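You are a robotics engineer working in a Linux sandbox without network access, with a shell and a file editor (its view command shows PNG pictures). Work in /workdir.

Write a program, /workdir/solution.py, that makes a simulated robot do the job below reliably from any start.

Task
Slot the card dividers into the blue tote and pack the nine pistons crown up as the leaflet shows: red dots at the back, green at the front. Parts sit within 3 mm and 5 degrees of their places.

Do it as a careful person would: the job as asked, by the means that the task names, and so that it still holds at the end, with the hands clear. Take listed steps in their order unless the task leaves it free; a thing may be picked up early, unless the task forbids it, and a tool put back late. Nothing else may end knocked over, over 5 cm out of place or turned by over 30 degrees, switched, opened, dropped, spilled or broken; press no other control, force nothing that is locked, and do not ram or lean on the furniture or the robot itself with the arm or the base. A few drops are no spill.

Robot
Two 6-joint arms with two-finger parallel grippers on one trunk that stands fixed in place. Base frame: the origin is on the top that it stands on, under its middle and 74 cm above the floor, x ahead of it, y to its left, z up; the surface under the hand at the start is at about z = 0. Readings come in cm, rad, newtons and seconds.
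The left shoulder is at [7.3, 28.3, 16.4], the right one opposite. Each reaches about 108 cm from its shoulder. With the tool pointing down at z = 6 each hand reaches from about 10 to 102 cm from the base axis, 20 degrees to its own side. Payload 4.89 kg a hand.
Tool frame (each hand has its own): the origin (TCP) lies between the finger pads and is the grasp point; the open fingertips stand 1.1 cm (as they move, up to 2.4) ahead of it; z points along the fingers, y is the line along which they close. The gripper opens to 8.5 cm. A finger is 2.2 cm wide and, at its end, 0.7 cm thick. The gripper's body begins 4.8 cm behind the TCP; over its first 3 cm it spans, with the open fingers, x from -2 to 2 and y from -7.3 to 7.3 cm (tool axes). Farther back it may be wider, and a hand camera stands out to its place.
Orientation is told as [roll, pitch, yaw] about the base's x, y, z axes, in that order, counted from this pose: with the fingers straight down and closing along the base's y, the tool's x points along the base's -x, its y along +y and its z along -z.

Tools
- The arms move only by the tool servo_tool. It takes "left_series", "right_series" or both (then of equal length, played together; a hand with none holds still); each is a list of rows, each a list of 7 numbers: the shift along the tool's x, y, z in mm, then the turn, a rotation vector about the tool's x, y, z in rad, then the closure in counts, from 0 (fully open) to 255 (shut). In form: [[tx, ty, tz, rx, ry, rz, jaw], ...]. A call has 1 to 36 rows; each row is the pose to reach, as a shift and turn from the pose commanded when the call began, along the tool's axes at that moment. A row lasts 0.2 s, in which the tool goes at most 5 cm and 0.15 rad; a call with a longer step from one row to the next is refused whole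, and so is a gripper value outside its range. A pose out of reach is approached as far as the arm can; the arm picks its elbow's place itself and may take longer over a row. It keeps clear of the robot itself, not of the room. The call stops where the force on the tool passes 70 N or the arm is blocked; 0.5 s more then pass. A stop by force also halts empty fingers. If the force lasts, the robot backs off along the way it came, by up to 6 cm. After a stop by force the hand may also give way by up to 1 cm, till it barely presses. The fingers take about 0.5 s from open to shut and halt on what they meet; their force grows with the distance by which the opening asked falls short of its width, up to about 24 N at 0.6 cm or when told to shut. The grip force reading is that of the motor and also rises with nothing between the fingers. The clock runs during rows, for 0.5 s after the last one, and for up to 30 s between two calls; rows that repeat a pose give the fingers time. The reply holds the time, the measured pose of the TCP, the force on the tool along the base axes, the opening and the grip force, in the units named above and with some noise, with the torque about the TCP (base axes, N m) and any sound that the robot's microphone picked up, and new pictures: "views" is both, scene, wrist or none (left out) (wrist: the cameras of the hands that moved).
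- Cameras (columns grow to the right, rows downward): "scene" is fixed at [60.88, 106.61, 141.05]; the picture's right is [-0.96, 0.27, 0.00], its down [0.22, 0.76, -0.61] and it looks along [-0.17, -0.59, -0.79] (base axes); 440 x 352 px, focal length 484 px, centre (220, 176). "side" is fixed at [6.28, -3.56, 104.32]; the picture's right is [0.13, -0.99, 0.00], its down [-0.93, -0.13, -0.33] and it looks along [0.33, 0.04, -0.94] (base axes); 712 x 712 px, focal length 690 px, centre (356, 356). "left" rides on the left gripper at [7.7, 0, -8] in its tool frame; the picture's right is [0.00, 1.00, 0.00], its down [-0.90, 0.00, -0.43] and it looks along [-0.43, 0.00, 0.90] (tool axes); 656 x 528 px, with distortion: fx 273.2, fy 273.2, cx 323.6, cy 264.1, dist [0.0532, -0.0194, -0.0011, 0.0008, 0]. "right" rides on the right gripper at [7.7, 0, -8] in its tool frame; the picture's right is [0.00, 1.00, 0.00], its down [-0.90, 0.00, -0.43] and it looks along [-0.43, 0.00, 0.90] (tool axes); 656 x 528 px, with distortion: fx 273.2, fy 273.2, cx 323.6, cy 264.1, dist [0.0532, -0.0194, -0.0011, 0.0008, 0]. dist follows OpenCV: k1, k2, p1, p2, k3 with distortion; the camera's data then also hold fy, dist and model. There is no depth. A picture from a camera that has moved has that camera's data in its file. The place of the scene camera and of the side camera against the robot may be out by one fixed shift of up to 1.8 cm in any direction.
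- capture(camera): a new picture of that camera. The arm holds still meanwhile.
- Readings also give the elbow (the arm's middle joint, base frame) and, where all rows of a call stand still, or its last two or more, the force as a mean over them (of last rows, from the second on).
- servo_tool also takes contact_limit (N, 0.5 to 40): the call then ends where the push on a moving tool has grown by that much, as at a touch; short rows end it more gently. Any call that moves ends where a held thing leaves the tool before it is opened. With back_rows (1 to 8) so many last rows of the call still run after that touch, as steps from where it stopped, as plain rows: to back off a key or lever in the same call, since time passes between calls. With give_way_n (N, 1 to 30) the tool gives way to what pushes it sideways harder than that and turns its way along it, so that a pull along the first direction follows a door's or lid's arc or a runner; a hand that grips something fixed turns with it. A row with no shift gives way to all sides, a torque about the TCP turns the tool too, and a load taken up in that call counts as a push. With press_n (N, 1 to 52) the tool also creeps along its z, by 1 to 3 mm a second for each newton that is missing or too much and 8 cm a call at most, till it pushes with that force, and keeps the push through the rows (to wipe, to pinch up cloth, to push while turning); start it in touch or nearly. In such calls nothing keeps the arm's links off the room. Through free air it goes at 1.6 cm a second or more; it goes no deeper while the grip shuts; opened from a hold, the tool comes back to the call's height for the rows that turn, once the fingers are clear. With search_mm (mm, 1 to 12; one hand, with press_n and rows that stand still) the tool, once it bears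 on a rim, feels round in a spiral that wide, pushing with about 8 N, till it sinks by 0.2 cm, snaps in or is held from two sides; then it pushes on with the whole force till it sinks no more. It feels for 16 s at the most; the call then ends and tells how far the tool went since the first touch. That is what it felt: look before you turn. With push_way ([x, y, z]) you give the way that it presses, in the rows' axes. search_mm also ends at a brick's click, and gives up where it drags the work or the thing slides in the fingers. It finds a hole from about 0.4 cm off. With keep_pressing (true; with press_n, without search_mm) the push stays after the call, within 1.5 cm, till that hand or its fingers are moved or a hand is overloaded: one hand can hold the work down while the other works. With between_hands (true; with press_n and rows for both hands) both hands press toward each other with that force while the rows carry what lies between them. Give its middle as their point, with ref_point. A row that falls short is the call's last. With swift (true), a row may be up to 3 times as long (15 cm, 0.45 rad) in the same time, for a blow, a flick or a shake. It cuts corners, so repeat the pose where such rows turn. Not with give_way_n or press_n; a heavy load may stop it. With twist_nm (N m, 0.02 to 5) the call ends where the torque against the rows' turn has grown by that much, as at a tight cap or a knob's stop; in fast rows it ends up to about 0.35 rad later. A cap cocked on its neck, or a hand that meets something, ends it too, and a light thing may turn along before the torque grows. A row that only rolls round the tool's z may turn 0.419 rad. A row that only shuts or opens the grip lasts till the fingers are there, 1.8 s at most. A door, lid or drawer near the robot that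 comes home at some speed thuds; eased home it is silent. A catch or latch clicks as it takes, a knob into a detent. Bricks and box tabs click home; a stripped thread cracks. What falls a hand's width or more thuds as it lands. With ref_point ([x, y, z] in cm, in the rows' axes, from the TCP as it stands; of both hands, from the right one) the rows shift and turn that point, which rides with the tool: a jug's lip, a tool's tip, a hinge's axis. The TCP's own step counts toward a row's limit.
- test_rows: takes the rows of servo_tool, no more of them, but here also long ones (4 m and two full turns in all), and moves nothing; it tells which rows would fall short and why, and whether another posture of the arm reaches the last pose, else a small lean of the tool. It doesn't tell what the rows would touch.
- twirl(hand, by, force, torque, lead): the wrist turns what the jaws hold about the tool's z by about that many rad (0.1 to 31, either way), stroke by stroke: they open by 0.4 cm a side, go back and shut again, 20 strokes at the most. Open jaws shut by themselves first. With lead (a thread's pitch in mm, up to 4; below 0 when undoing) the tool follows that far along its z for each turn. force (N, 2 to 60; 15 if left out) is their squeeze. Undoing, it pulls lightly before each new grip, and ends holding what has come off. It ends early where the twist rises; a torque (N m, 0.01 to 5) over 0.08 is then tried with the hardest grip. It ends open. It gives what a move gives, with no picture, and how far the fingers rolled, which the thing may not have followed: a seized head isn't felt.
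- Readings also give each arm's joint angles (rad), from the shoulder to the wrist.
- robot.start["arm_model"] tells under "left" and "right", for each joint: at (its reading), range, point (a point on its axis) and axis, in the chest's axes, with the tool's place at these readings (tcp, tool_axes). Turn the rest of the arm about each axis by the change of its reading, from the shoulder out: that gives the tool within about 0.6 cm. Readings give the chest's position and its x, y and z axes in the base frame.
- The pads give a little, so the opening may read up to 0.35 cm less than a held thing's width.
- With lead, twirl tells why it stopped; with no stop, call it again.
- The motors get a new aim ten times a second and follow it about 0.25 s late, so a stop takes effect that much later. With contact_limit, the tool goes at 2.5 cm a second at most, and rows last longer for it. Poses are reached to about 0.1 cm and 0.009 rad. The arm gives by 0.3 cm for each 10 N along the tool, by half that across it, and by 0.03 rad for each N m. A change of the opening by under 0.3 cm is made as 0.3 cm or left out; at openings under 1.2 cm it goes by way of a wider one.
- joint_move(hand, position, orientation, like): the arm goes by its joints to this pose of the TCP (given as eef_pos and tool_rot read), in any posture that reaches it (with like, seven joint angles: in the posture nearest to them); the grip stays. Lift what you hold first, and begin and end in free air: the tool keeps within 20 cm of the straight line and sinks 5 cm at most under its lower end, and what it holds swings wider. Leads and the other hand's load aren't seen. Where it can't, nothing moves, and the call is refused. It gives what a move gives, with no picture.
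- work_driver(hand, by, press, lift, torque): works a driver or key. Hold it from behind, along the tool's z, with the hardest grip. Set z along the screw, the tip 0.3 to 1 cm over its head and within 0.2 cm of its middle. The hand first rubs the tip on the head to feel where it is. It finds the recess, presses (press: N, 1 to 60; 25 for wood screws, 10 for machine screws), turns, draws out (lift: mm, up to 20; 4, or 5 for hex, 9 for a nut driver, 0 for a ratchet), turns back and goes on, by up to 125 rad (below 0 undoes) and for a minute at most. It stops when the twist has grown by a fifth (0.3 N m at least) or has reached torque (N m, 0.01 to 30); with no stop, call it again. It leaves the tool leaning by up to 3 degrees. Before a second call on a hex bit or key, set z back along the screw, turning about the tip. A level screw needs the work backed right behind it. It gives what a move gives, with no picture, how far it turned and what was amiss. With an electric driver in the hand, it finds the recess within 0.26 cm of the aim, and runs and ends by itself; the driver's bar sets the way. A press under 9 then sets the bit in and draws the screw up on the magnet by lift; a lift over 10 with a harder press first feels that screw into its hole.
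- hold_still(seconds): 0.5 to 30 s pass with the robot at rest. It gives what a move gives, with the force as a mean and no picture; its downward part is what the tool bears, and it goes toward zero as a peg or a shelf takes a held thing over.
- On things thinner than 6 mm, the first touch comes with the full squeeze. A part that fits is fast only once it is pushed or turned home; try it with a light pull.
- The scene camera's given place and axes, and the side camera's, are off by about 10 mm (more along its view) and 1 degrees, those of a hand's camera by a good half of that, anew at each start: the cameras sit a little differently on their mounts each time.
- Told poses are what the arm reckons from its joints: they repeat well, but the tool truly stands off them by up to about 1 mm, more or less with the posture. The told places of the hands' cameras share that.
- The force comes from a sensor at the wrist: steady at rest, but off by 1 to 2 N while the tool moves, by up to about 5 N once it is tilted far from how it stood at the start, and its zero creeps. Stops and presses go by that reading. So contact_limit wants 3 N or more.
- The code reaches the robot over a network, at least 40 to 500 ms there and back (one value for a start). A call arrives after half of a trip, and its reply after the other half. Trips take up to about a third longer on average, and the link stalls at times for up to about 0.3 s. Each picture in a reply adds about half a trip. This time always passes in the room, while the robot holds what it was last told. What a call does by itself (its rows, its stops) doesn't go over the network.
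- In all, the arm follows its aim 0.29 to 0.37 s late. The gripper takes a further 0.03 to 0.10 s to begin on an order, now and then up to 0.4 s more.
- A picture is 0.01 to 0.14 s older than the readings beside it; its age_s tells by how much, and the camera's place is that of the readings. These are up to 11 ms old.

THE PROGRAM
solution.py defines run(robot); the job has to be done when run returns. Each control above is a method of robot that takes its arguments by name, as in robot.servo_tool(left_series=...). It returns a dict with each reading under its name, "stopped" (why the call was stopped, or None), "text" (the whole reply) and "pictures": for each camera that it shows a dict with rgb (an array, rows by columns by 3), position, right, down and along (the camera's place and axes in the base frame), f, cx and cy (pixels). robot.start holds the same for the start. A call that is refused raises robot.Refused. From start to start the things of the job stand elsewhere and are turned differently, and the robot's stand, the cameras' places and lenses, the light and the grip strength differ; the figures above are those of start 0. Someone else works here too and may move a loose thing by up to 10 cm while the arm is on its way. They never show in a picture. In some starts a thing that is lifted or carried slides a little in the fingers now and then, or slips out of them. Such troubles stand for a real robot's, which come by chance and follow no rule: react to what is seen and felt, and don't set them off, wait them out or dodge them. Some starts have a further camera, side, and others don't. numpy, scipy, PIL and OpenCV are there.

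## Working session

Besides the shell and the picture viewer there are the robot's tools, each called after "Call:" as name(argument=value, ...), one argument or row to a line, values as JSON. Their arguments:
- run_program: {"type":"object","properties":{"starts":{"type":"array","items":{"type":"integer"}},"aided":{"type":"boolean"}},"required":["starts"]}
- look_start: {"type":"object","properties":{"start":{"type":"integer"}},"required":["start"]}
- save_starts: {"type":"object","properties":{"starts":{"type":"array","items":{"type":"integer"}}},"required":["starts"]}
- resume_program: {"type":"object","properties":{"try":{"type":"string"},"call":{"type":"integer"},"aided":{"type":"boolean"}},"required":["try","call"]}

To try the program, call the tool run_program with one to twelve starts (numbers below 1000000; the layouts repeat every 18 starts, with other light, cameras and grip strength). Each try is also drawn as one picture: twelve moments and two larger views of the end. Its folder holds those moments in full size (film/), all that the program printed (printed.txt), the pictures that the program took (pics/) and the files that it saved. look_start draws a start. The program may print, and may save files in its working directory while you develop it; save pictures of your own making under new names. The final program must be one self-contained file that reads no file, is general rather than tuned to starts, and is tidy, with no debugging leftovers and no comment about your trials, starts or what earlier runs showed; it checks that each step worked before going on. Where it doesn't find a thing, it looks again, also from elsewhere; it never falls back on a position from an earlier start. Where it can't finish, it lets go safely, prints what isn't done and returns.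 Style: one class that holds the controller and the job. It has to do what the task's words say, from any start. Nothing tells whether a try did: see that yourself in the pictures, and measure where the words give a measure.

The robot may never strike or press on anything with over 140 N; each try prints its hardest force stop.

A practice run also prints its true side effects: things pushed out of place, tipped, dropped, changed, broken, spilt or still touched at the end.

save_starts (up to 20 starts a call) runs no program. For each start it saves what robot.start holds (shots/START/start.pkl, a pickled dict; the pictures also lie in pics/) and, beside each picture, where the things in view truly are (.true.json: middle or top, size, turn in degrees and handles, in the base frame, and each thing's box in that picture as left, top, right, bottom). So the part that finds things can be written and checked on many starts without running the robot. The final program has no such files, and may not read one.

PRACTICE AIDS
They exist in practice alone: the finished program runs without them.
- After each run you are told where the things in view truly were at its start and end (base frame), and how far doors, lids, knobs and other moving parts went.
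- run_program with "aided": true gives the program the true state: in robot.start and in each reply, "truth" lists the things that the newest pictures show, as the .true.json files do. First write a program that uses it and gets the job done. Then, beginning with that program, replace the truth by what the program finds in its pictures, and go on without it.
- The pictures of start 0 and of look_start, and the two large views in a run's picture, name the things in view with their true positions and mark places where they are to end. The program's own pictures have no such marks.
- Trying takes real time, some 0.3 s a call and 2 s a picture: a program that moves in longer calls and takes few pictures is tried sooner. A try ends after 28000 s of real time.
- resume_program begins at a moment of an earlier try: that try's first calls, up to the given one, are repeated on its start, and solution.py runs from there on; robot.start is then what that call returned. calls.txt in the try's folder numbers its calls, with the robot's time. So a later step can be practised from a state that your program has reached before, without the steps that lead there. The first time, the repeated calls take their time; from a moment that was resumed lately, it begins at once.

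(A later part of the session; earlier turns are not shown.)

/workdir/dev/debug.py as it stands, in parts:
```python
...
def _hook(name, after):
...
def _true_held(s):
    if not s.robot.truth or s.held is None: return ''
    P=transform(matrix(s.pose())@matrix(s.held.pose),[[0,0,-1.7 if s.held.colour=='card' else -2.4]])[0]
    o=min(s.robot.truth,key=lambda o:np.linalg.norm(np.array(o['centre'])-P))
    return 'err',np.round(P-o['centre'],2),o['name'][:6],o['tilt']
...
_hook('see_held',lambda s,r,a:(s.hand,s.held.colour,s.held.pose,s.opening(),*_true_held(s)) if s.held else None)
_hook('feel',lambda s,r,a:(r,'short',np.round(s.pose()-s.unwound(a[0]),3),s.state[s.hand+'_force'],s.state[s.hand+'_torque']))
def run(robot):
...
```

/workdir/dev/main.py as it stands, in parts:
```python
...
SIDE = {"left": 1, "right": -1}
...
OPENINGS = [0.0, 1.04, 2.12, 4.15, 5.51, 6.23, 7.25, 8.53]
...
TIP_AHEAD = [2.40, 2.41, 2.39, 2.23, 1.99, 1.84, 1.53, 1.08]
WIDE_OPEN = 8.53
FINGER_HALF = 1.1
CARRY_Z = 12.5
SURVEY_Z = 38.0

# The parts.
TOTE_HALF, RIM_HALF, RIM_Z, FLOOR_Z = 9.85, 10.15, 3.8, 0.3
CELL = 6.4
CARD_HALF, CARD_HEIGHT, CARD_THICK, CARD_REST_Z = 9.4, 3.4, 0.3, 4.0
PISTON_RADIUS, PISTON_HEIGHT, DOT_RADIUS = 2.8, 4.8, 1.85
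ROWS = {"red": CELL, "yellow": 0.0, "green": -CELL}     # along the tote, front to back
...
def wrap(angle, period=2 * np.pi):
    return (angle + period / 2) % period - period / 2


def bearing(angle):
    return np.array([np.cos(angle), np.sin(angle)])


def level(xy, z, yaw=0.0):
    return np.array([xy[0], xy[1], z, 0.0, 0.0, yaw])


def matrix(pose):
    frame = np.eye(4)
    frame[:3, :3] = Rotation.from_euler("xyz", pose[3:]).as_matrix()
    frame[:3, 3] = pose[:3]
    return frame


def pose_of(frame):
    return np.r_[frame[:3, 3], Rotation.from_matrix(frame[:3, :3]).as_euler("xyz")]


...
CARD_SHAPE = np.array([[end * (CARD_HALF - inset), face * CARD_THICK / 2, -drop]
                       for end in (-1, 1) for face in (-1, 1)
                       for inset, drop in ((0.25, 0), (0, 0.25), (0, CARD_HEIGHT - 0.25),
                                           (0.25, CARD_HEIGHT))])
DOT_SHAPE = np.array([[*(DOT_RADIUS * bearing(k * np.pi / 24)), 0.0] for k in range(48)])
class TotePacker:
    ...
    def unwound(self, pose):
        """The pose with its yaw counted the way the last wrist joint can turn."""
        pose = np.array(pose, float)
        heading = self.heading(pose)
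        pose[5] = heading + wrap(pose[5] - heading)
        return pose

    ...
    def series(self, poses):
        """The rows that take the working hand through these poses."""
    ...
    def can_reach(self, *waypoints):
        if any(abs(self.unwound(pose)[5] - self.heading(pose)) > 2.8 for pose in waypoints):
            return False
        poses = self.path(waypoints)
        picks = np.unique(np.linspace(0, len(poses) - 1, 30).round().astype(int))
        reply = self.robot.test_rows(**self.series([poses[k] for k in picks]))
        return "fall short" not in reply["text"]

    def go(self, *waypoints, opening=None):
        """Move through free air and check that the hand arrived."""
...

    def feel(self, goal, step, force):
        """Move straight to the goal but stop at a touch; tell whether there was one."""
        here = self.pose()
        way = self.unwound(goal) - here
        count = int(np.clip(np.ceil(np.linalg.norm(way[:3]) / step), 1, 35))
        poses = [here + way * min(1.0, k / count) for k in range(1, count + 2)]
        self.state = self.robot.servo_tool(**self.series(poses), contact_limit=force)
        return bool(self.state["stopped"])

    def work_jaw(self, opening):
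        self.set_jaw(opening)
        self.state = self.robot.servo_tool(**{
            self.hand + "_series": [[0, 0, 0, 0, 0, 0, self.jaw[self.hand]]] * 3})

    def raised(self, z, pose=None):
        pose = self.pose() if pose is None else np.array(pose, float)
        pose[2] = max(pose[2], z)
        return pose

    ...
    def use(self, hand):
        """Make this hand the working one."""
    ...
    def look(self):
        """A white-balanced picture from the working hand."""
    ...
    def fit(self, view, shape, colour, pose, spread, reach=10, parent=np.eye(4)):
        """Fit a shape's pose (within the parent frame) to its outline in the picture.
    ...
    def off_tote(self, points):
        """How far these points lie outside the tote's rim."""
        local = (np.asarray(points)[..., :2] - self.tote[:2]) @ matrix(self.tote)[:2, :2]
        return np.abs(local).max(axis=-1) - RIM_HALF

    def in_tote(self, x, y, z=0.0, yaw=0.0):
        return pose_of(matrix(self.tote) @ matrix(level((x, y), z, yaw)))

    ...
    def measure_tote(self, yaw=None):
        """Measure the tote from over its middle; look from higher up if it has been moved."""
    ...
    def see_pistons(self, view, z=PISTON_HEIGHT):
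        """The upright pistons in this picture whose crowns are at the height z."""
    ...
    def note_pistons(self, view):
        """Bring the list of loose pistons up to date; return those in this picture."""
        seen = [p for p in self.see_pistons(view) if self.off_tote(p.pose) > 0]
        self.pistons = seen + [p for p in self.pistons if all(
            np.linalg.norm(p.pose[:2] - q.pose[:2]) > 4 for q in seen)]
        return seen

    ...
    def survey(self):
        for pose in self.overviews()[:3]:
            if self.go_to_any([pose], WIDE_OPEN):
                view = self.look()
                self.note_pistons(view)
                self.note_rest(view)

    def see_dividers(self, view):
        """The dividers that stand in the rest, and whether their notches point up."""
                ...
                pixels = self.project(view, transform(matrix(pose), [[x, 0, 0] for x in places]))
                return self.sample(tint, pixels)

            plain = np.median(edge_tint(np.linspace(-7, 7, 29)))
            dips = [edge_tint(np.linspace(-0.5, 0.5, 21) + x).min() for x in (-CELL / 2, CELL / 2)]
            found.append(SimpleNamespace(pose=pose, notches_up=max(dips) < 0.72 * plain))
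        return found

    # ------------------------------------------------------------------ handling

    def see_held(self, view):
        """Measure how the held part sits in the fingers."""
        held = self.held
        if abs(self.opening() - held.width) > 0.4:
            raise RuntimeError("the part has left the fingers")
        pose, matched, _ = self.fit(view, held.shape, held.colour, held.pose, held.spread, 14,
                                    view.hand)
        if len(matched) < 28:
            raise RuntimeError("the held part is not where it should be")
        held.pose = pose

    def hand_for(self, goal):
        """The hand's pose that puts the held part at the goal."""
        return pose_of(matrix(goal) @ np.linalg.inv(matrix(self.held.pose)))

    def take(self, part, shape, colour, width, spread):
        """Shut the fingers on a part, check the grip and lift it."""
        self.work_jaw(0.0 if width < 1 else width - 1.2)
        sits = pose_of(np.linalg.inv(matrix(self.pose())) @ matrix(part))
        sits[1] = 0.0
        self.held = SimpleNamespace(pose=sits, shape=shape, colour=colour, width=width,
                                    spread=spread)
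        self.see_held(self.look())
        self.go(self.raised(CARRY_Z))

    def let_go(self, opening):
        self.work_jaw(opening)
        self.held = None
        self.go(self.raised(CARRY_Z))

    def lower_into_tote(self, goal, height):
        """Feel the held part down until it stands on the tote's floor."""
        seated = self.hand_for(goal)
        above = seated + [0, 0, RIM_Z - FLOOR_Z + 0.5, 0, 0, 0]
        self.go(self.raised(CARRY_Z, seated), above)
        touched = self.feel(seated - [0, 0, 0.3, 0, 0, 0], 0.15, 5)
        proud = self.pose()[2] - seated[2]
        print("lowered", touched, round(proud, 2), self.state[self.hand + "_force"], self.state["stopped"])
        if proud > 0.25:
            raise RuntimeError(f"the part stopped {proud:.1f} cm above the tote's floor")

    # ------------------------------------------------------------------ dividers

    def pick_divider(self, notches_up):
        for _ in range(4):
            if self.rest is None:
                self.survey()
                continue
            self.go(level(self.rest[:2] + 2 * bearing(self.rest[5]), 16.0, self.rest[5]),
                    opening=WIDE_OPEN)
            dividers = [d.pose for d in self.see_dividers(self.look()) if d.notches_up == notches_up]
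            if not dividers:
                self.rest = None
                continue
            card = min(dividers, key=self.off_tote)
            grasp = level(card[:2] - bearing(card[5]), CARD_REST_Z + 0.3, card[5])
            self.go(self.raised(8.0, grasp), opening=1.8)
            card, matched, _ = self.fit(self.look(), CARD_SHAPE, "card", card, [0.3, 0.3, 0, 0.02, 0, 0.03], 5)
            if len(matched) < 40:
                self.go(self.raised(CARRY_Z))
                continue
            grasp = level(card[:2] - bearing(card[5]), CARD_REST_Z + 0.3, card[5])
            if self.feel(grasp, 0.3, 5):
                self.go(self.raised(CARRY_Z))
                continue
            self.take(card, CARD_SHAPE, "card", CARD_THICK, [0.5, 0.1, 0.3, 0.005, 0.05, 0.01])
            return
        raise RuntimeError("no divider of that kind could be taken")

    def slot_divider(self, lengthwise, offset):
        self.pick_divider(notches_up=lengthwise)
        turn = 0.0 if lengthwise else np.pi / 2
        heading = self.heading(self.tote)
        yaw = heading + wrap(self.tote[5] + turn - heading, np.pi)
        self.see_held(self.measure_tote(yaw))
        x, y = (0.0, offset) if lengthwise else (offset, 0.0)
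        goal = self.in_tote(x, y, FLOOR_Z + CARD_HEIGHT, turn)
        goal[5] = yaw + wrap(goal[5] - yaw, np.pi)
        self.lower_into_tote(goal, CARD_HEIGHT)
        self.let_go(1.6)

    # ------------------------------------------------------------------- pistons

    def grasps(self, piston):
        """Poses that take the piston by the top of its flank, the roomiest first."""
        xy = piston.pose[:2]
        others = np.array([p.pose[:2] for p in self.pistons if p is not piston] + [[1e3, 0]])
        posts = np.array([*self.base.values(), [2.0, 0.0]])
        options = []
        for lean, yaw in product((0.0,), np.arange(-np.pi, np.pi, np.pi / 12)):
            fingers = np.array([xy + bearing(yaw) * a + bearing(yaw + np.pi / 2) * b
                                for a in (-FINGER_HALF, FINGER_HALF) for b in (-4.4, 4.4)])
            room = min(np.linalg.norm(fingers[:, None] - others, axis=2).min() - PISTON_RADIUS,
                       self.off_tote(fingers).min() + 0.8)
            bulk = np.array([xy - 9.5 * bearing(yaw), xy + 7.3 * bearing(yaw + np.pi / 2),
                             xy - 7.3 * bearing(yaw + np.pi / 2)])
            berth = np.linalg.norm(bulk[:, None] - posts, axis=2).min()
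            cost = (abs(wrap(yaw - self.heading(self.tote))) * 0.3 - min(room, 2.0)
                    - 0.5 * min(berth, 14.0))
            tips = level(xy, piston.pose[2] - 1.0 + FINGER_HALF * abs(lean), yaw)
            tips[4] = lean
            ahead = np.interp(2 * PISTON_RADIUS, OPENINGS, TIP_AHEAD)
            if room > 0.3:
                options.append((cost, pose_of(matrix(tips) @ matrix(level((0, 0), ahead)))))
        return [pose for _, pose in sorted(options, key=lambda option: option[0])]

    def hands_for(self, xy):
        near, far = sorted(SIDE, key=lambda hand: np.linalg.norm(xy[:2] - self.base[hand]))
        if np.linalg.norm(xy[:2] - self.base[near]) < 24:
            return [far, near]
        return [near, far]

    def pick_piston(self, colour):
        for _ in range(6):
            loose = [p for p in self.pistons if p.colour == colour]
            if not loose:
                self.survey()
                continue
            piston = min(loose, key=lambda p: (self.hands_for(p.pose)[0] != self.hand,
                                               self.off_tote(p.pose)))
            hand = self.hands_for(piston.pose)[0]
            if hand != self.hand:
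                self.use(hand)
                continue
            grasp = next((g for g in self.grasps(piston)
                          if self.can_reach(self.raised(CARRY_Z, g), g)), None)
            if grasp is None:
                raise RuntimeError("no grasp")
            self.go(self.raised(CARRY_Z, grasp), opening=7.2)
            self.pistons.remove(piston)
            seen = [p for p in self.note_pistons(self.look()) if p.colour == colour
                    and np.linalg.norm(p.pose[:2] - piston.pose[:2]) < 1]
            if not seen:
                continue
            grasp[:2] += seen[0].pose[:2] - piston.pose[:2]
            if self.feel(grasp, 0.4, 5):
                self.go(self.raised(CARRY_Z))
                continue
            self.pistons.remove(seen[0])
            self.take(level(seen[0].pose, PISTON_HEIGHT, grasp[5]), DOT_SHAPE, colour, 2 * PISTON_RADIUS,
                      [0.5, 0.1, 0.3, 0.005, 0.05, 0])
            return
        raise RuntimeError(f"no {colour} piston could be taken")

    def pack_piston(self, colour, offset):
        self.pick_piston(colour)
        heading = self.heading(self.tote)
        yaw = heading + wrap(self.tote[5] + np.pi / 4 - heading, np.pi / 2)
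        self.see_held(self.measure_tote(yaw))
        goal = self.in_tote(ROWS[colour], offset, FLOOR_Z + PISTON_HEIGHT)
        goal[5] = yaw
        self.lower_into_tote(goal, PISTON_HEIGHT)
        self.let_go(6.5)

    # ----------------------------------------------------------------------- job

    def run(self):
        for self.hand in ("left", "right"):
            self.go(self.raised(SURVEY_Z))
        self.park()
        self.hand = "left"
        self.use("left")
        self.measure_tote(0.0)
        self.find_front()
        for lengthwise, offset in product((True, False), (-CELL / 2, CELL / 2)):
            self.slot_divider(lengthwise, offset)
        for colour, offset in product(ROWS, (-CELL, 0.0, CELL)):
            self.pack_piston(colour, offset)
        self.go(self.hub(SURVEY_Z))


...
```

View /workdir/start0/pics/000_scene.png

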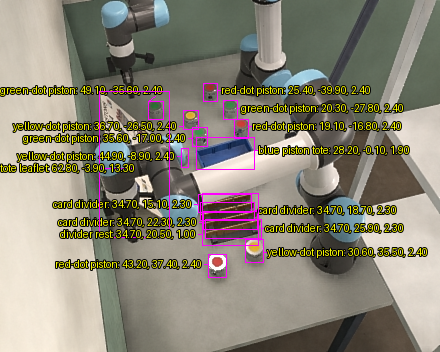

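View /workdir/start0/pics/000_side.png

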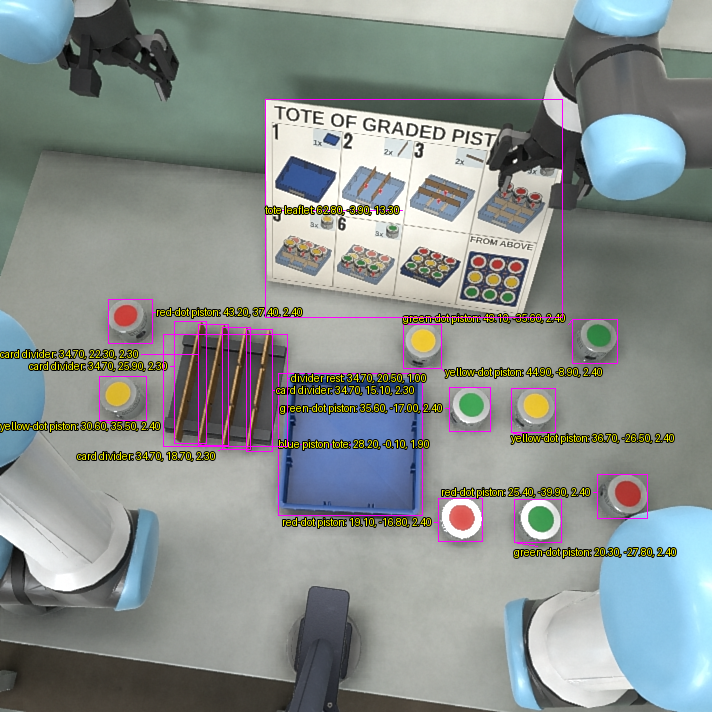

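```bash
cd /workdir && sed -n 398,412p dev/main.py; cat shots/0/pics/*side*.true.json | head -c 2500; ls shots/0 shots/0/pics; tail -30 runs/006_start0/printed.txt | cut -c1-220
```

```text
            middle, length, width, yaw = self.box(points)
            if 2 * RIM_HALF - 2 < width and length < 2 * RIM_HALF + 4:
                known = 0.0 if self.tote is None else self.tote[5]
                self.tote = level(middle, 0.0, known + wrap(yaw - known, np.pi / 2))
                return True
        return False

    def overviews(self):
        """Poses from which the camera looks down on the table, the middle first."""
        side = SIDE[self.hand]
        return [np.array([x, y * side, SURVEY_Z, 0, pitch, 0])
                for x, y, pitch in ((36, 0, 0.3), (38, 28, 0.3), (36, -24, 0.3), (44, 0, 0.1))]

    def search_tote(self):
        for pose in self.overviews():
{"time_s": 0.0, "things": [{"name": "blue piston tote", "centre": [28.2, -0.1, 1.9], "size": [19.7, 19.7, 3.8], "yaw": -86.0, "tilt": 0, "foot_top_z": [0.0, 3.8], "box": [278, 373, 422, 515]}, {"name": "card divider", "centre": [34.7, 25.9, 2.3], "size": [0.3, 18.8, 3.4], "yaw": -90.0, "tilt": 180, "foot_top_z": [0.6, 4.0], "box": [174, 321, 206, 443]}, {"name": "card divider", "centre": [34.7, 22.3, 2.3], "size": [0.3, 18.8, 3.4], "yaw": -90.0, "tilt": 180, "foot_top_z": [0.6, 4.0], "box": [198, 324, 228, 445]}, {"name": "card divider", "centre": [34.7, 18.7, 2.3], "size": [0.3, 18.8, 3.4], "yaw": -90.0, "tilt": 0, "foot_top_z": [0.6, 4.0], "box": [222, 327, 250, 449]}, {"name": "card divider", "centre": [34.7, 15.1, 2.3], "size": [0.3, 18.8, 3.4], "yaw": -90.0, "tilt": 0, "foot_top_z": [0.6, 4.0], "box": [246, 329, 272, 451]}, {"name": "red-dot piston", "centre": [19.1, -16.8, 2.4], "size": [5.6, 5.6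, 4.8], "yaw": -51.0, "tilt": 0, "foot_top_z": [0.0, 4.8], "box": [438, 498, 482, 541]}, {"name": "red-dot piston", "centre": [43.2, 37.4, 2.4], "size": [5.6, 5.6, 4.8], "yaw": -43.0, "tilt": 0, "foot_top_z": [0.0, 4.8], "box": [108, 299, 152, 343]}, {"name": "red-dot piston", "centre": [25.4, -39.9, 2.4], "size": [5.6, 5.6, 4.8], "yaw": -14.0, "tilt": 0, "foot_top_z": [0.0, 4.8], "box": [597, 474, 647, 518]}, {"name": "yellow-dot piston", "centre": [36.7, -26.5, 2.4], "size": [5.6, 5.6, 4.8], "yaw": 51.0, "tilt": 0, "foot_top_z": [0.0, 4.8], "box": [511, 388, 555, 432]}, {"name": "yellow-dot piston", "centre": [44.9, -8.9, 2.4], "size": [5.6, 5.6, 4.8], "yaw": 81.0, "tilt": 0, "foot_top_z": [0.0, 4.8], "box": [403, 324, 441, 368]}, {"name": "yellow-dot piston", "centre": [30.6, 35.5, 2.4], "size": [5.6, 5.6, 4.8], "yaw": -102.0, "tilt": 0, "foot_top_z": [0.0, 4.8], "box": [99, 376, 146, 420]}, {"name": "green-dot piston", "centre": [35.6, -17.0, 2.4], "size": [5.6, 5.6, 4.8], "yaw": -146.0, "tilt": 0, "foot_top_z": [0.0, 4.8], "box": [449, 387, 490, 431]}, {"name": "green-dot piston", "centre": [49.1, -35.6, 2.4], "size": [5.6, 5.6, 4.8], "yaw": -95.0, "tilt": 0, "foot_top_z": [0.0, 4.8], "box": [572, 319, 617, 363]}, {"name": "green-dot piston", "centre": [20.3, -27.8, 2.4], "size": [5.6, 5.6, 4.8], "yaw": 93.0, "tilt": 0, "foot_top_z": [0.0, 4.8], "box": [514, 499, 561, 542]}, {"name": "tote leaflet", "centre": [62.8, -3.9, 13.3], "size": [42.0, 19.3, 26.5], "yaw": -92.0, "tilt": 0, "foot_top_z": [0.0, 26.5], "box": [265, 99, 562, 317]}, {"name": "divider shots/0:
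pics
start.pkl

shots/0/pics:
000_left.json
000_left.png
000_left.true.json
000_right.json
000_right.png
000_right.true.json
000_scene.json
000_scene.png
000_scene.true.json
000_side.json
000_side.png
000_side.true.json
   [130] feel: True short [ 0.04  -0.048  1.809 -0.    -0.009  0.009] [-0.3, -0.4, 1.4] [0.04, -0.14, 0.0]
SWEEP 14 0.18 0 True [ 0.248 -3.244  1.818 -0.    -0.009  0.009] [-0.3, -0.4, 1.4] [0.04, -0.14, 0.0]
   [133] measure_tote: [29.479  0.052  0.113]
   [133] see_held: left card [ 1.332  0.052 -0.302  0.007  0.002  0.011] 0.29 err [ 0.46  0.12 -0.46] card d 8
   [135] feel: False short [-0.027  0.034 -0.03   0.003 -0.01   0.001] [-1.6, -0.7, 3.5] [0.09, -0.35, -0.02]
SWEEP 14 0 0.1 False [ 0.014 -3.052 -0.016  0.003 -0.01   0.001] [-1.6, -0.7, 3.5] [0.09, -0.35, -0.02]
   [138] measure_tote: [29.145  0.142  0.102]
   [138] see_held: left card [ 0.879  0.064 -0.302  0.007  0.002 -0.003] 0.29 err [-0.03  0.07 -0.39] card d 1
   [140] feel: False short [ 0.018  0.014 -0.011 -0.002 -0.    -0.002] [-0.8, -0.3, 1.0] [0.07, -0.05, 0.02]
SWEEP 14 0 -0.1 False [ 0.019 -3.297 -0.011 -0.002 -0.    -0.002] [-0.8, -0.3, 1.0] [0.07, -0.05, 0.02]
   [143] measure_tote: [29.239  0.036  0.104]
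   [143] see_held: left card [ 0.885  0.078 -0.302  0.007  0.002 -0.   ] 0.29 err [-0.02  0.06 -0.42] card d 0
   [145] feel: False short [ 0.023  0.005 -0.001  0.002  0.002  0.001] [-0.5, -0.6, 0.3] [0.1, -0.09, 0.01]
SWEEP 14 0 0.2 False [ 0.016 -2.989 -0.002  0.002  0.002  0.001] [-0.5, -0.6, 0.3] [0.1, -0.09, 0.01]
   [148] measure_tote: [29.3    0.217  0.104]
   [148] see_held: left card [ 0.881  0.057 -0.302  0.007  0.002 -0.001] 0.29 err [-0.    0.09 -0.43] card d 0
   [150] feel: True short [ 0.028 -0.049  3.239  0.002  0.004  0.001] [-0.3, -0.6, 1.7] [0.09, -0.01, 0.01]
SWEEP 14 0 -0.2 True [ 0.008 -3.444  3.236  0.002  0.004  0.001] [-0.3, -0.6, 1.7] [0.09, -0.01, 0.01]
Traceback (most recent call last):
  File "solution.py", line 763, in run
    try: TotePacker(spy).run()
         ~~~~~~~~~~~~~~~~~~~^^
  File "solution.py", line 712, in run
    self.slot_divider(lengthwise, offset)
    ~~~~~~~~~~~~~~~~~^^^^^^^^^^^^^^^^^^^^
  File "solution.py", line 782, in _slot
    raise ValueError
ValueError

real time 203 cpu 5 calls 151
```

```bash
cd /workdir && python - <<'EOF'
import re
s=open('dev/main.py').read()
s=s.replace("9.85, 10.15, 3.8, 0.3","9.85, 10.15, 3.8, 0.4")
# feel with several waypoints
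a=s.index("    def feel(self"); b=s.index("    def work_jaw")
s=s[:a]+'''    def feel(self, *waypoints, step=0.2):
        """Move slowly through the waypoints but stop at a touch; tell whether there was one."""
        here, poses = self.pose(), []
        for goal in map(self.unwound, waypoints):
            way = goal - here
            count = max(np.linalg.norm(way[:3]) / step, np.linalg.norm(way[3:]) / 0.03)
            count = int(min(count + 1, 36 // len(waypoints) - 1))
            poses += [here + way * min(1.0, k / count) for k in range(1, count + 2)]
            here = goal
        self.state = self.robot.servo_tool(**self.series(poses), contact_limit=TOUCH)
        return bool(self.state["stopped"])

'''+s[b:]
s=s.replace("SURVEY_Z = 38.0\n","SURVEY_Z = 38.0\nTOUCH = 5.0\n")
a=s.index("    # ------------------------------------------------------------------ handling"); b=s.index("    # ----------------------------------------------------------------------- job")
s=s[:a]+'''    # ------------------------------------------------------------------ handling

    def refer(self, part):
        """Measure the held part while it stands on something at the known pose."""
        held, view = self.held, self.look()
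        sits = pose_of(np.linalg.inv(view.hand) @ matrix(part))
        sits[1] = 0.0
        standing = np.array(held.spread) * [1, 1, 0, 0, 0, 1]
        held.pose, matched, _ = self.fit(view, held.shape, held.colour, sits, standing, 14, view.hand)
        if len(matched) < 28 or abs(self.opening() - held.width) > 0.4:
            raise RuntimeError("the fingers have not taken the part")
        held.first = held.pose
        held.bias = self.fit(view, held.shape, held.colour, held.pose, held.spread, 14,
                             view.hand)[0] - held.pose

    def see_held(self, view):
        """Measure how the held part sits in the fingers now."""
        held = self.held
        if abs(self.opening() - held.width) > 0.4:
            raise RuntimeError("the part has left the fingers")
        pose, matched, _ = self.fit(view, held.shape, held.colour, held.pose, held.spread, 14,
                                    view.hand)
        if len(matched) < 28:
            raise RuntimeError("the held part is not where it should be")
        held.pose = pose - held.bias

    def hand_for(self, goal):
        """The hand's pose that puts the held part at the goal."""
        return pose_of(matrix(goal) @ np.linalg.inv(matrix(self.held.pose)))

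    def take(self, part, shape, colour, width, spread):
        """Shut the fingers on a part, check the grip and lift it."""
        self.work_jaw(0.0 if width < 1 else width - 1.2)
        self.held = SimpleNamespace(shape=shape, colour=colour, width=width, spread=spread)
        self.refer(part)
        self.go(self.raised(CARRY_Z))

    def let_go(self, opening):
        self.work_jaw(opening)
        self.held = None
        self.go(self.raised(CARRY_Z))

    def seat(self, goal):
        """Feel the held part down to the goal; tell whether it got there."""
        seated = self.hand_for(goal)
        self.feel(seated - [0, 0, 0.3, 0, 0, 0], step=0.15)
        return self.pose()[2] - seated[2] < 0.25

    # ------------------------------------------------------------------ dividers

    def pick_divider(self, notches_up):
        for _ in range(4):
            if self.rest is None:
                self.survey()
                continue
            self.go(level(self.rest[:2] + 2 * bearing(self.rest[5]), 16.0, self.rest[5]),
                    opening=WIDE_OPEN)
            dividers = [d.pose for d in self.see_dividers(self.look()) if d.notches_up == notches_up]
            if not dividers:
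                self.rest = None
                continue
            card = min(dividers, key=self.off_tote)
            self.go(level(card[:2] - bearing(card[5]), 8.0, card[5]), opening=1.8)
            card, matched, _ = self.fit(self.look(), CARD_SHAPE, "card", card,
                                        [0.3, 0.3, 0, 0.02, 0, 0.03], 5)
            grasp = level(card[:2] - bearing(card[5]), CARD_REST_Z - 0.3, card[5])
            if len(matched) < 40 or self.feel(grasp, step=0.3):
                self.go(self.raised(CARRY_Z))
                continue
            self.take(card, CARD_SHAPE, "card", CARD_THICK, [0.5, 0.1, 0.3, 0.005, 0.05, 0.01])
            return
        raise RuntimeError("no divider of that kind could be taken")

    def slanted(self, goal, depth, inward, pitch):
        """The hand's pose with the divider's near lower corner this deep under the rim."""
        corner = np.array([-CARD_HALF, 0, -CARD_HEIGHT, 0, 0, 0])
        shifted = corner + [inward, 0, RIM_Z - FLOOR_Z - depth, 0, pitch, 0]
        return self.hand_for(pose_of(matrix(goal) @ matrix(shifted) @ matrix(-corner)))

    def slot_divider(self, lengthwise, offset):
        self.pick_divider(notches_up=lengthwise)
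        turn = 0.0 if lengthwise else np.pi / 2
        heading = self.heading(self.tote)
        yaw = heading + wrap(self.tote[5] + turn - heading, np.pi)
        self.see_held(self.measure_tote(yaw))
        x, y = (0.0, offset) if lengthwise else (offset, 0.0)
        goal = self.in_tote(x, y, FLOOR_Z + CARD_HEIGHT, turn)
        goal[5] = yaw + wrap(goal[5] - yaw, np.pi)
        above = self.slanted(goal, -0.5, 0.25, -0.08)
        self.go(self.raised(CARRY_Z, above), above)
        if (self.feel(self.slanted(goal, 0.8, 0.25, -0.08), self.slanted(goal, 0.8, 0.0, -0.08),
                      self.slanted(goal, 0.8, -0.08, 0.0))
                or not self.seat(goal - [*(0.04 * bearing(goal[5])), 0, 0, 0, 0])):
            raise RuntimeError("the divider jammed")
        self.let_go(1.6)

    # ------------------------------------------------------------------- pistons

    def grasps(self, piston):
        """Poses that take the piston by the top of its flank, the roomiest first."""
        xy = piston.pose[:2]
        others = np.array([p.pose[:2] for p in self.pistons if p is not piston] + [[1e3, 0]])
        posts = np.array([*self.base.values(), [2.0, 0.0]])
        options = []
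        for lean, yaw in product((0.0,), np.arange(-np.pi, np.pi, np.pi / 12)):
            fingers = np.array([xy + bearing(yaw) * a + bearing(yaw + np.pi / 2) * b
                                for a in (-FINGER_HALF, FINGER_HALF) for b in (-4.4, 4.4)])
            room = min(np.linalg.norm(fingers[:, None] - others, axis=2).min() - PISTON_RADIUS,
                       self.off_tote(fingers).min() + 0.8)
            bulk = np.array([xy - 9.5 * bearing(yaw), xy + 7.3 * bearing(yaw + np.pi / 2),
                             xy - 7.3 * bearing(yaw + np.pi / 2)])
            berth = np.linalg.norm(bulk[:, None] - posts, axis=2).min()
            cost = (abs(wrap(yaw - self.heading(self.tote))) * 0.3 - min(room, 2.0)
                    - 0.5 * min(berth, 14.0))
            tips = level(xy, piston.pose[2] - 1.2 + FINGER_HALF * abs(lean), yaw)
            tips[4] = lean
            ahead = np.interp(2 * PISTON_RADIUS, OPENINGS, TIP_AHEAD)
            if room > 0.3:
                options.append((cost, pose_of(matrix(tips) @ matrix(level((0, 0), ahead)))))
        return [pose for _, pose in sorted(options, key=lambda option: option[0])]

    def hands_for(self, xy):
        near, far = sorted(SIDE, key=lambda hand: np.linalg.norm(xy[:2] - self.base[hand]))
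        if np.linalg.norm(xy[:2] - self.base[near]) < 24:
            return [far, near]
        return [near, far]

    def pick_piston(self, colour):
        for _ in range(6):
            loose = [p for p in self.pistons if p.colour == colour]
            if not loose:
                self.survey()
                continue
            piston = min(loose, key=lambda p: (self.hands_for(p.pose)[0] != self.hand,
                                               self.off_tote(p.pose)))
            hand = self.hands_for(piston.pose)[0]
            if hand != self.hand:
                self.use(hand)
                continue
            piston.pose[2] = PISTON_HEIGHT
            grasp = next((g for g in self.grasps(piston)
                          if self.can_reach(self.raised(CARRY_Z, g), g)), None)
            if grasp is None:
                raise RuntimeError("no grasp")
            self.go(self.raised(CARRY_Z, grasp), opening=7.2)
            self.pistons.remove(piston)
            seen = [p for p in self.note_pistons(self.look()) if p.colour == colour
                    and np.linalg.norm(p.pose[:2] - piston.pose[:2]) < 1]
            if not seen:
                continue
            grasp[:2] += seen[0].pose[:2] - piston.pose[:2]
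            if self.feel(grasp, step=0.4):
                self.go(self.raised(CARRY_Z))
                continue
            self.pistons.remove(seen[0])
            self.take(level(seen[0].pose, PISTON_HEIGHT, grasp[5]), DOT_SHAPE, colour,
                      2 * PISTON_RADIUS, [0.5, 0.1, 0.3, 0.005, 0.05, 0])
            return
        raise RuntimeError(f"no {colour} piston could be taken")

    def pack_piston(self, colour, offset):
        self.pick_piston(colour)
        heading = self.heading(self.tote)
        yaw = heading + wrap(self.tote[5] + np.pi / 4 - heading, np.pi / 2)
        self.see_held(self.measure_tote(yaw))
        goal = self.in_tote(ROWS[colour], offset, FLOOR_Z + PISTON_HEIGHT)
        goal[5] = yaw
        seated = self.hand_for(goal)
        self.go(self.raised(CARRY_Z, seated), seated + [0, 0, RIM_Z - FLOOR_Z + 0.5, 0, 0, 0])
        if not self.seat(goal):
            raise RuntimeError("the piston jammed")
        self.let_go(6.5)

'''+s[b:]
s=s.replace("""        seen = [p for p in self.see_pistons(view) if self.off_tote(p.pose) > 0]""","""        seen = [p for p in self.see_pistons(view) if self.off_tote(p.pose) > 0]""")
s=s.replace("self.pistons.remove(piston)","self.pistons = [p for p in self.pistons if p is not piston]").replace("self.pistons.remove(seen[0])","self.pistons = [p for p in self.pistons if p is not seen[0]]")
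open('dev/main.py','w').write(s)
d=open('dev/debug.py').read()
d=d.replace("s.unwound(a[0])","s.unwound(a[-1])")
d=d.replace("_hook('feel'","_hook('refer',lambda s,r,a:(s.held.pose,'bias',s.held.bias,s.opening(),*_true_held(s)))\n_hook('feel'")
open('dev/debug.py','w').write(d)
EOF
cat dev/main.py dev/debug.py > solution.py; python -c "import ast;ast.parse(open('/workdir/solution.py').read())"
```

```text
(no output)
```

Call:
run_program(
  starts=[0,1],
  aided=true,
)

```text
start 0: the program ran to its end; ended at 558 s after 252 calls; force stops 0; side effects: none; picture: runs/007_start0/film.png
truly, at the start (base frame, cm): blue piston tote middle [28.2, -0.1, 1.9], turned -86.0 degrees; card divider middle [34.7, 25.9, 2.3], turned -90.0 degrees; card divider middle [34.7, 22.3, 2.3], turned -90.0 degrees; card divider middle [34.7, 18.7, 2.3], turned -90.0 degrees; card divider middle [34.7, 15.1, 2.3], turned -90.0 degrees; red-dot piston middle [19.1, -16.8, 2.4], turned -51.0 degrees; red-dot piston middle [43.2, 37.4, 2.4], turned -43.0 degrees; red-dot piston middle [25.4, -39.9, 2.4], turned -14.0 degrees; yellow-dot piston middle [36.7, -26.5, 2.4], turned 51.0 degrees; yellow-dot piston middle [44.9, -8.9, 2.4], turned 81.0 degrees; yellow-dot piston middle [30.6, 35.5, 2.4], turned -102.0 degrees; green-dot piston middle [35.6, -17.0, 2.4], turned -146.0 degrees; green-dot piston middle [49.1, -35.6, 2.4], turned -95.0 degrees; green-dot piston middle [20.3, -27.8, 2.4], turned 93.0 degrees; tote leaflet middle [62.8, -3.9, 13.3], turned -92.0 degrees; divider rest middle [34.7, 20.5, 1.0], turned -90.0 degrees
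truly, at the end (base frame, cm): blue piston tote middle [28.1, -0.1, 1.9], turned -85.0 degrees; card divider middle [31.3, 0.2, 2.1], turned -175.0 degrees; card divider middle [24.9, -0.3, 2.1], turned -175.0 degrees; card divider middle [27.9, 3.1, 2.1], turned -85.0 degrees; card divider middle [28.3, -3.3, 2.1], turned -85.0 degrees; red-dot piston middle [33.9, 6.9, 2.8], turned -46.0 degrees; red-dot piston middle [35.0, -6.0, 2.8], turned -38.0 degrees; red-dot piston middle [34.5, 0.5, 2.8], turned -10.0 degrees; yellow-dot piston middle [28.2, -0.1, 2.8], turned 52.0 degrees; yellow-dot piston middle [28.6, -6.4, 2.8], turned 86.0 degrees; yellow-dot piston middle [27.6, 6.3, 2.8], turned -97.0 degrees; green-dot piston middle [21.8, -0.6, 2.8], turned -141.0 degrees; green-dot piston middle [21.2, 5.8, 2.8], turned -91.0 degrees; green-dot piston middle [22.2, -6.9, 2.8], turned 129.0 degrees
-0.071 -0.002 -0.81   0.009 -0.003 -0.008] bias [ 0.027 -0.    -0.032 -0.    -0.008  0.   ] 5.6 err [-0.02 -0.04  0.  ] yellow 0
   [189] measure_tote: [28.014 -0.07   0.083]
   [189] see_held: right yellow [-0.075  0.012 -0.813  0.01  -0.004 -0.008] 5.6 err [-0.02 -0.04  0.01] yellow 1
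   [191] feel: True short [ 0.044  0.012  0.307 -0.002 -0.     0.002] [0.7, -0.3, 0.6] [0.06, 0.15, 0.0]
   [200] feel: False short [-0.007 -0.042 -0.021  0.002  0.002 -0.002] [-0.3, -0.3, 0.6] [0.06, -0.05, 0.01]
   [202] refer: [-0.034  0.107 -0.76   0.007  0.004  0.002] bias [-0.001  0.     0.001 -0.    -0.004  0.   ] 5.6 err [ 0.09 -0.01 -0.  ] yellow 0
   [205] measure_tote: [28.171 -0.018  0.08 ]
   [205] see_held: left yellow [-0.034  0.091 -0.764  0.006  0.003  0.002] 5.6 err [ 0.11  0.09 -0.02] yellow 0
   [207] feel: True short [ 0.024 -0.025  0.325  0.003 -0.     0.001] [-0.6, -0.4, 0.8] [0.09, -0.08, 0.0]
   [213] feel: False short [-0.004 -0.075 -0.011  0.    -0.005 -0.   ] [-0.6, -0.6, 0.5] [0.09, -0.1, 0.0]
   [215] refer: [-0.096  0.082 -0.8    0.002  0.005  0.   ] bias [ 0.026  0.002 -0.034  0.003 -0.004  0.   ] 5.57 err [ 0.04  0.01 -0.  ] green- 0
   [218] measure_tote: [28.184 -0.023  0.08 ]
   [218] see_held: left green [-0.031  0.084 -0.805 -0.003  0.004  0.   ] 5.57 err [ 0.15  0.07 -0.03] green- 0
   [220] feel: True short [ 0.017  0.019  0.305 -0.003  0.002  0.005] [-0.4, -0.2, 0.6] [0.03, -0.07, 0.0]
   [229] feel: False short [ 0.025  0.068  0.009 -0.002 -0.005  0.006] [0.7, 0.0, -0.1] [0.0, 0.12, -0.02]
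   [231] refer: [-0.121  0.047 -0.81   0.002  0.005 -0.006] bias [ 0.052 -0.002 -0.061 -0.001 -0.008  0.   ] 5.57 err [-0.08 -0.02 -0.  ] green- 0
   [234] measure_tote: [28.027 -0.069  0.083]
   [234] see_held: right green [-0.163  0.005 -0.786  0.004  0.007 -0.006] 5.57 err [-0.08 -0.01  0.02] green- 1
   [236] feel: True short [ 0.048 -0.042  0.303  0.002 -0.004 -0.002] [0.0, -0.5, 0.7] [0.06, 0.05, -0.01]
   [242] feel: False short [ 0.009 -0.037 -0.071 -0.002 -0.002 -0.002] [0.4, -0.4, 0.1] [0.05, 0.07, -0.01]
   [244] refer: [-0.028  0.004 -0.72   0.002  0.002  0.002] bias [ 0.06  -0.002 -0.069 -0.    -0.008  0.   ] 5.6 err [-0.03 -0.01 -0.  ] green- 0
   [247] measure_tote: [28.032 -0.06   0.083]
   [247] see_held: right green [-0.03   0.011 -0.737  0.003  0.005  0.002] 5.6 err [-0.05  0.03  0.03] green- 0
   [249] feel: True short [ 0.021 -0.004  0.293  0.003 -0.    -0.004] [-0.3, -0.3, 0.3] [0.0, 0.01, 0.01]
real time 242 cpu 9 calls 252

start 1: the program ran to its end; ended at 169 s after 77 calls; force stops 0; side effects: tote divider1 is still touched; picture: runs/007_start1/film.png
truly, at the start (base frame, cm): blue piston tote middle [33.3, 4.5, 1.9], turned -81.0 degrees; card divider middle [34.7, 30.9, 2.3], turned -90.0 degrees; card divider middle [34.7, 27.3, 2.3], turned -90.0 degrees; card divider middle [34.7, 23.7, 2.3], turned -90.0 degrees; card divider middle [34.7, 20.1, 2.3], turned -90.0 degrees; red-dot piston middle [19.7, -14.1, 2.4], turned -87.0 degrees; red-dot piston middle [42.0, 41.6, 2.4], turned -107.0 degrees; red-dot piston middle [17.9, -32.5, 2.4], turned 64.0 degrees; yellow-dot piston middle [36.7, -21.5, 2.4], turned 51.0 degrees; yellow-dot piston middle [47.9, -17.7, 2.4], turned 102.0 degrees; yellow-dot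 piston middle [32.0, 41.5, 2.4], turned 22.0 degrees; green-dot piston middle [37.7, -11.6, 2.4], turned -169.0 degrees; green-dot piston middle [47.1, -29.9, 2.4], turned -127.0 degrees; green-dot piston middle [20.7, -23.6, 2.4], turned -100.0 degrees; tote leaflet middle [62.7, 3.4, 13.3], turned -91.0 degrees; divider rest middle [34.7, 25.5, 1.0], turned -90.0 degrees
truly, at the end (base frame, cm): blue piston tote middle [33.2, 4.4, 1.9], turned -81.0 degrees; card divider middle [34.7, 31.0, 2.3], turned -90.0 degrees; card divider middle [30.0, 3.9, 2.3], turned -171.0 degrees; card divider middle [32.7, 7.6, 2.1], turned -81.0 degrees; card divider middle [33.7, 1.2, 2.1], turned -81.0 degrees; red-dot piston middle [19.7, -14.1, 2.4], turned -87.0 degrees; red-dot piston middle [42.0, 41.6, 2.4], turned -107.0 degrees; red-dot piston middle [17.9, -32.5, 2.4], turned 64.0 degrees; yellow-dot piston middle [36.7, -21.5, 2.4], turned 51.0 degrees; yellow-dot piston middle [47.9, -17.7, 2.4], turned 102.0 degrees; yellow-dot piston middle [32.0, 41.5, 2.4], turned 22.0 degrees; green-dot piston middle [37.7, -11.6, 2.4], turned -169.0 degrees; green-dot piston middle [47.1, -29.9, 2.4], turned -127.0 degrees; green-dot piston middle [20.7, -23.6, 2.4], turned -100.0 degrees; divider rest middle [34.7, 25.6, 1.0], turned -90.0 degrees; tote leaflet middle [62.7, 3.4, 13.3], turned -91.0 degrees
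 0.0], True), ([34.8, 20.15, 0.0], True)]
   [39] feel: False short [-0.034  0.017 -0.01  -0.002  0.002 -0.002] [0.2, -0.3, 0.5] [0.03, 0.04, 0.01]
   [41] refer: [ 1.054  0.068  0.312 -0.013 -0.002 -0.001] bias [ 0.006 -0.01   0.015  0.009  0.005  0.   ] 0.28 err [0.11 0.02 0.  ] card d 0
   [44] measure_tote: [33.403  4.509  0.156]
   [44] see_held: left card [ 0.995  0.058  0.255 -0.009 -0.01  -0.   ] 0.28 err [ 0.05  0.09 -0.02] card d 0
   [46] feel: False short [ 0.035 -0.014  0.005  0.002  0.004  0.004] [0.4, 0.4, 0.7] [-0.09, 0.07, 0.02]
   [47] feel: True short [ 0.045 -0.031  0.215  0.002 -0.01  -0.002] [0.8, -1.2, 2.1] [0.15, 0.13, 0.02]
   [51] see_dividers: [([34.82, 30.98, 0.0], False), ([34.82, 27.4, 0.0], False), ([34.8, 23.81, -0.0], True)]
   [54] feel: False short [-0.009 -0.026 -0.03  -0.005 -0.002 -0.   ] [1.1, 0.3, 0.1] [-0.04, 0.17, 0.01]
   [56] refer: [ 1.006  0.054  0.308  0.013  0.002 -0.   ] bias [ 0.071 -0.02   0.521 -0.     0.059  0.002] 0.28 err [ 0.11  0.14 -0.  ] card d 0
   [59] measure_tote: [33.369  4.481  0.156]
   [59] see_held: left card [ 0.999  0.068  0.074  0.014 -0.025 -0.002] 0.28 err [ 0.11  0.12 -0.22] card d 0
   [61] feel: False short [-0.025  0.006  0.018 -0.002  0.001  0.005] [0.5, -0.2, 0.8] [0.05, 0.05, 0.02]
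   [62] feel: True short [ 0.006 -0.02   0.208 -0.002 -0.016 -0.002] [0.5, -0.5, 0.4] [0.02, 0.05, 0.04]
   [66] see_dividers: [([34.82, 30.99, 0.0], False), ([34.81, 27.41, -0.0], False)]
   [69] feel: False short [-0.002 -0.004  0.01   0.     0.003  0.002] [1.3, -0.9, 1.7] [0.13, 0.21, 0.0]
   [71] refer: [ 1.049  0.093  0.293 -0.013 -0.003 -0.001] bias [-0.006 -0.009 -0.039  0.007 -0.003  0.   ] 0.28 err [0.12 0.07 0.  ] card d 180
   [74] measure_tote: [33.293  4.335  0.157]
   [74] see_held: left card [ 1.035  0.105  0.417 -0.009  0.016  0.   ] 0.28 err [0.13 0.01 0.08] card d 180
   [76] feel: False short [-0.019  0.079 -0.046 -0.    -0.001  0.002] [-0.2, -1.3, 0.9] [0.15, -0.01, 0.01]
   [77] feel: True short [-0.005 -0.012  0.564 -0.     0.004  0.002] [0.6, -0.5, 2.6] [0.17, 0.12, 0.0]
Traceback (most recent call last):
  File "solution.py", line 785, in run
    try: TotePacker(spy).run()
         ~~~~~~~~~~~~~~~~~~~^^
  File "solution.py", line 733, in run
    self.slot_divider(lengthwise, offset)
    ~~~~~~~~~~~~~~~~~^^^^^^^^^^^^^^^^^^^^
  File "solution.py", line 642, in slot_divider
    raise RuntimeError("the divider jammed")
RuntimeError: the divider jammed

real time 76 cpu 3 calls 77
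```

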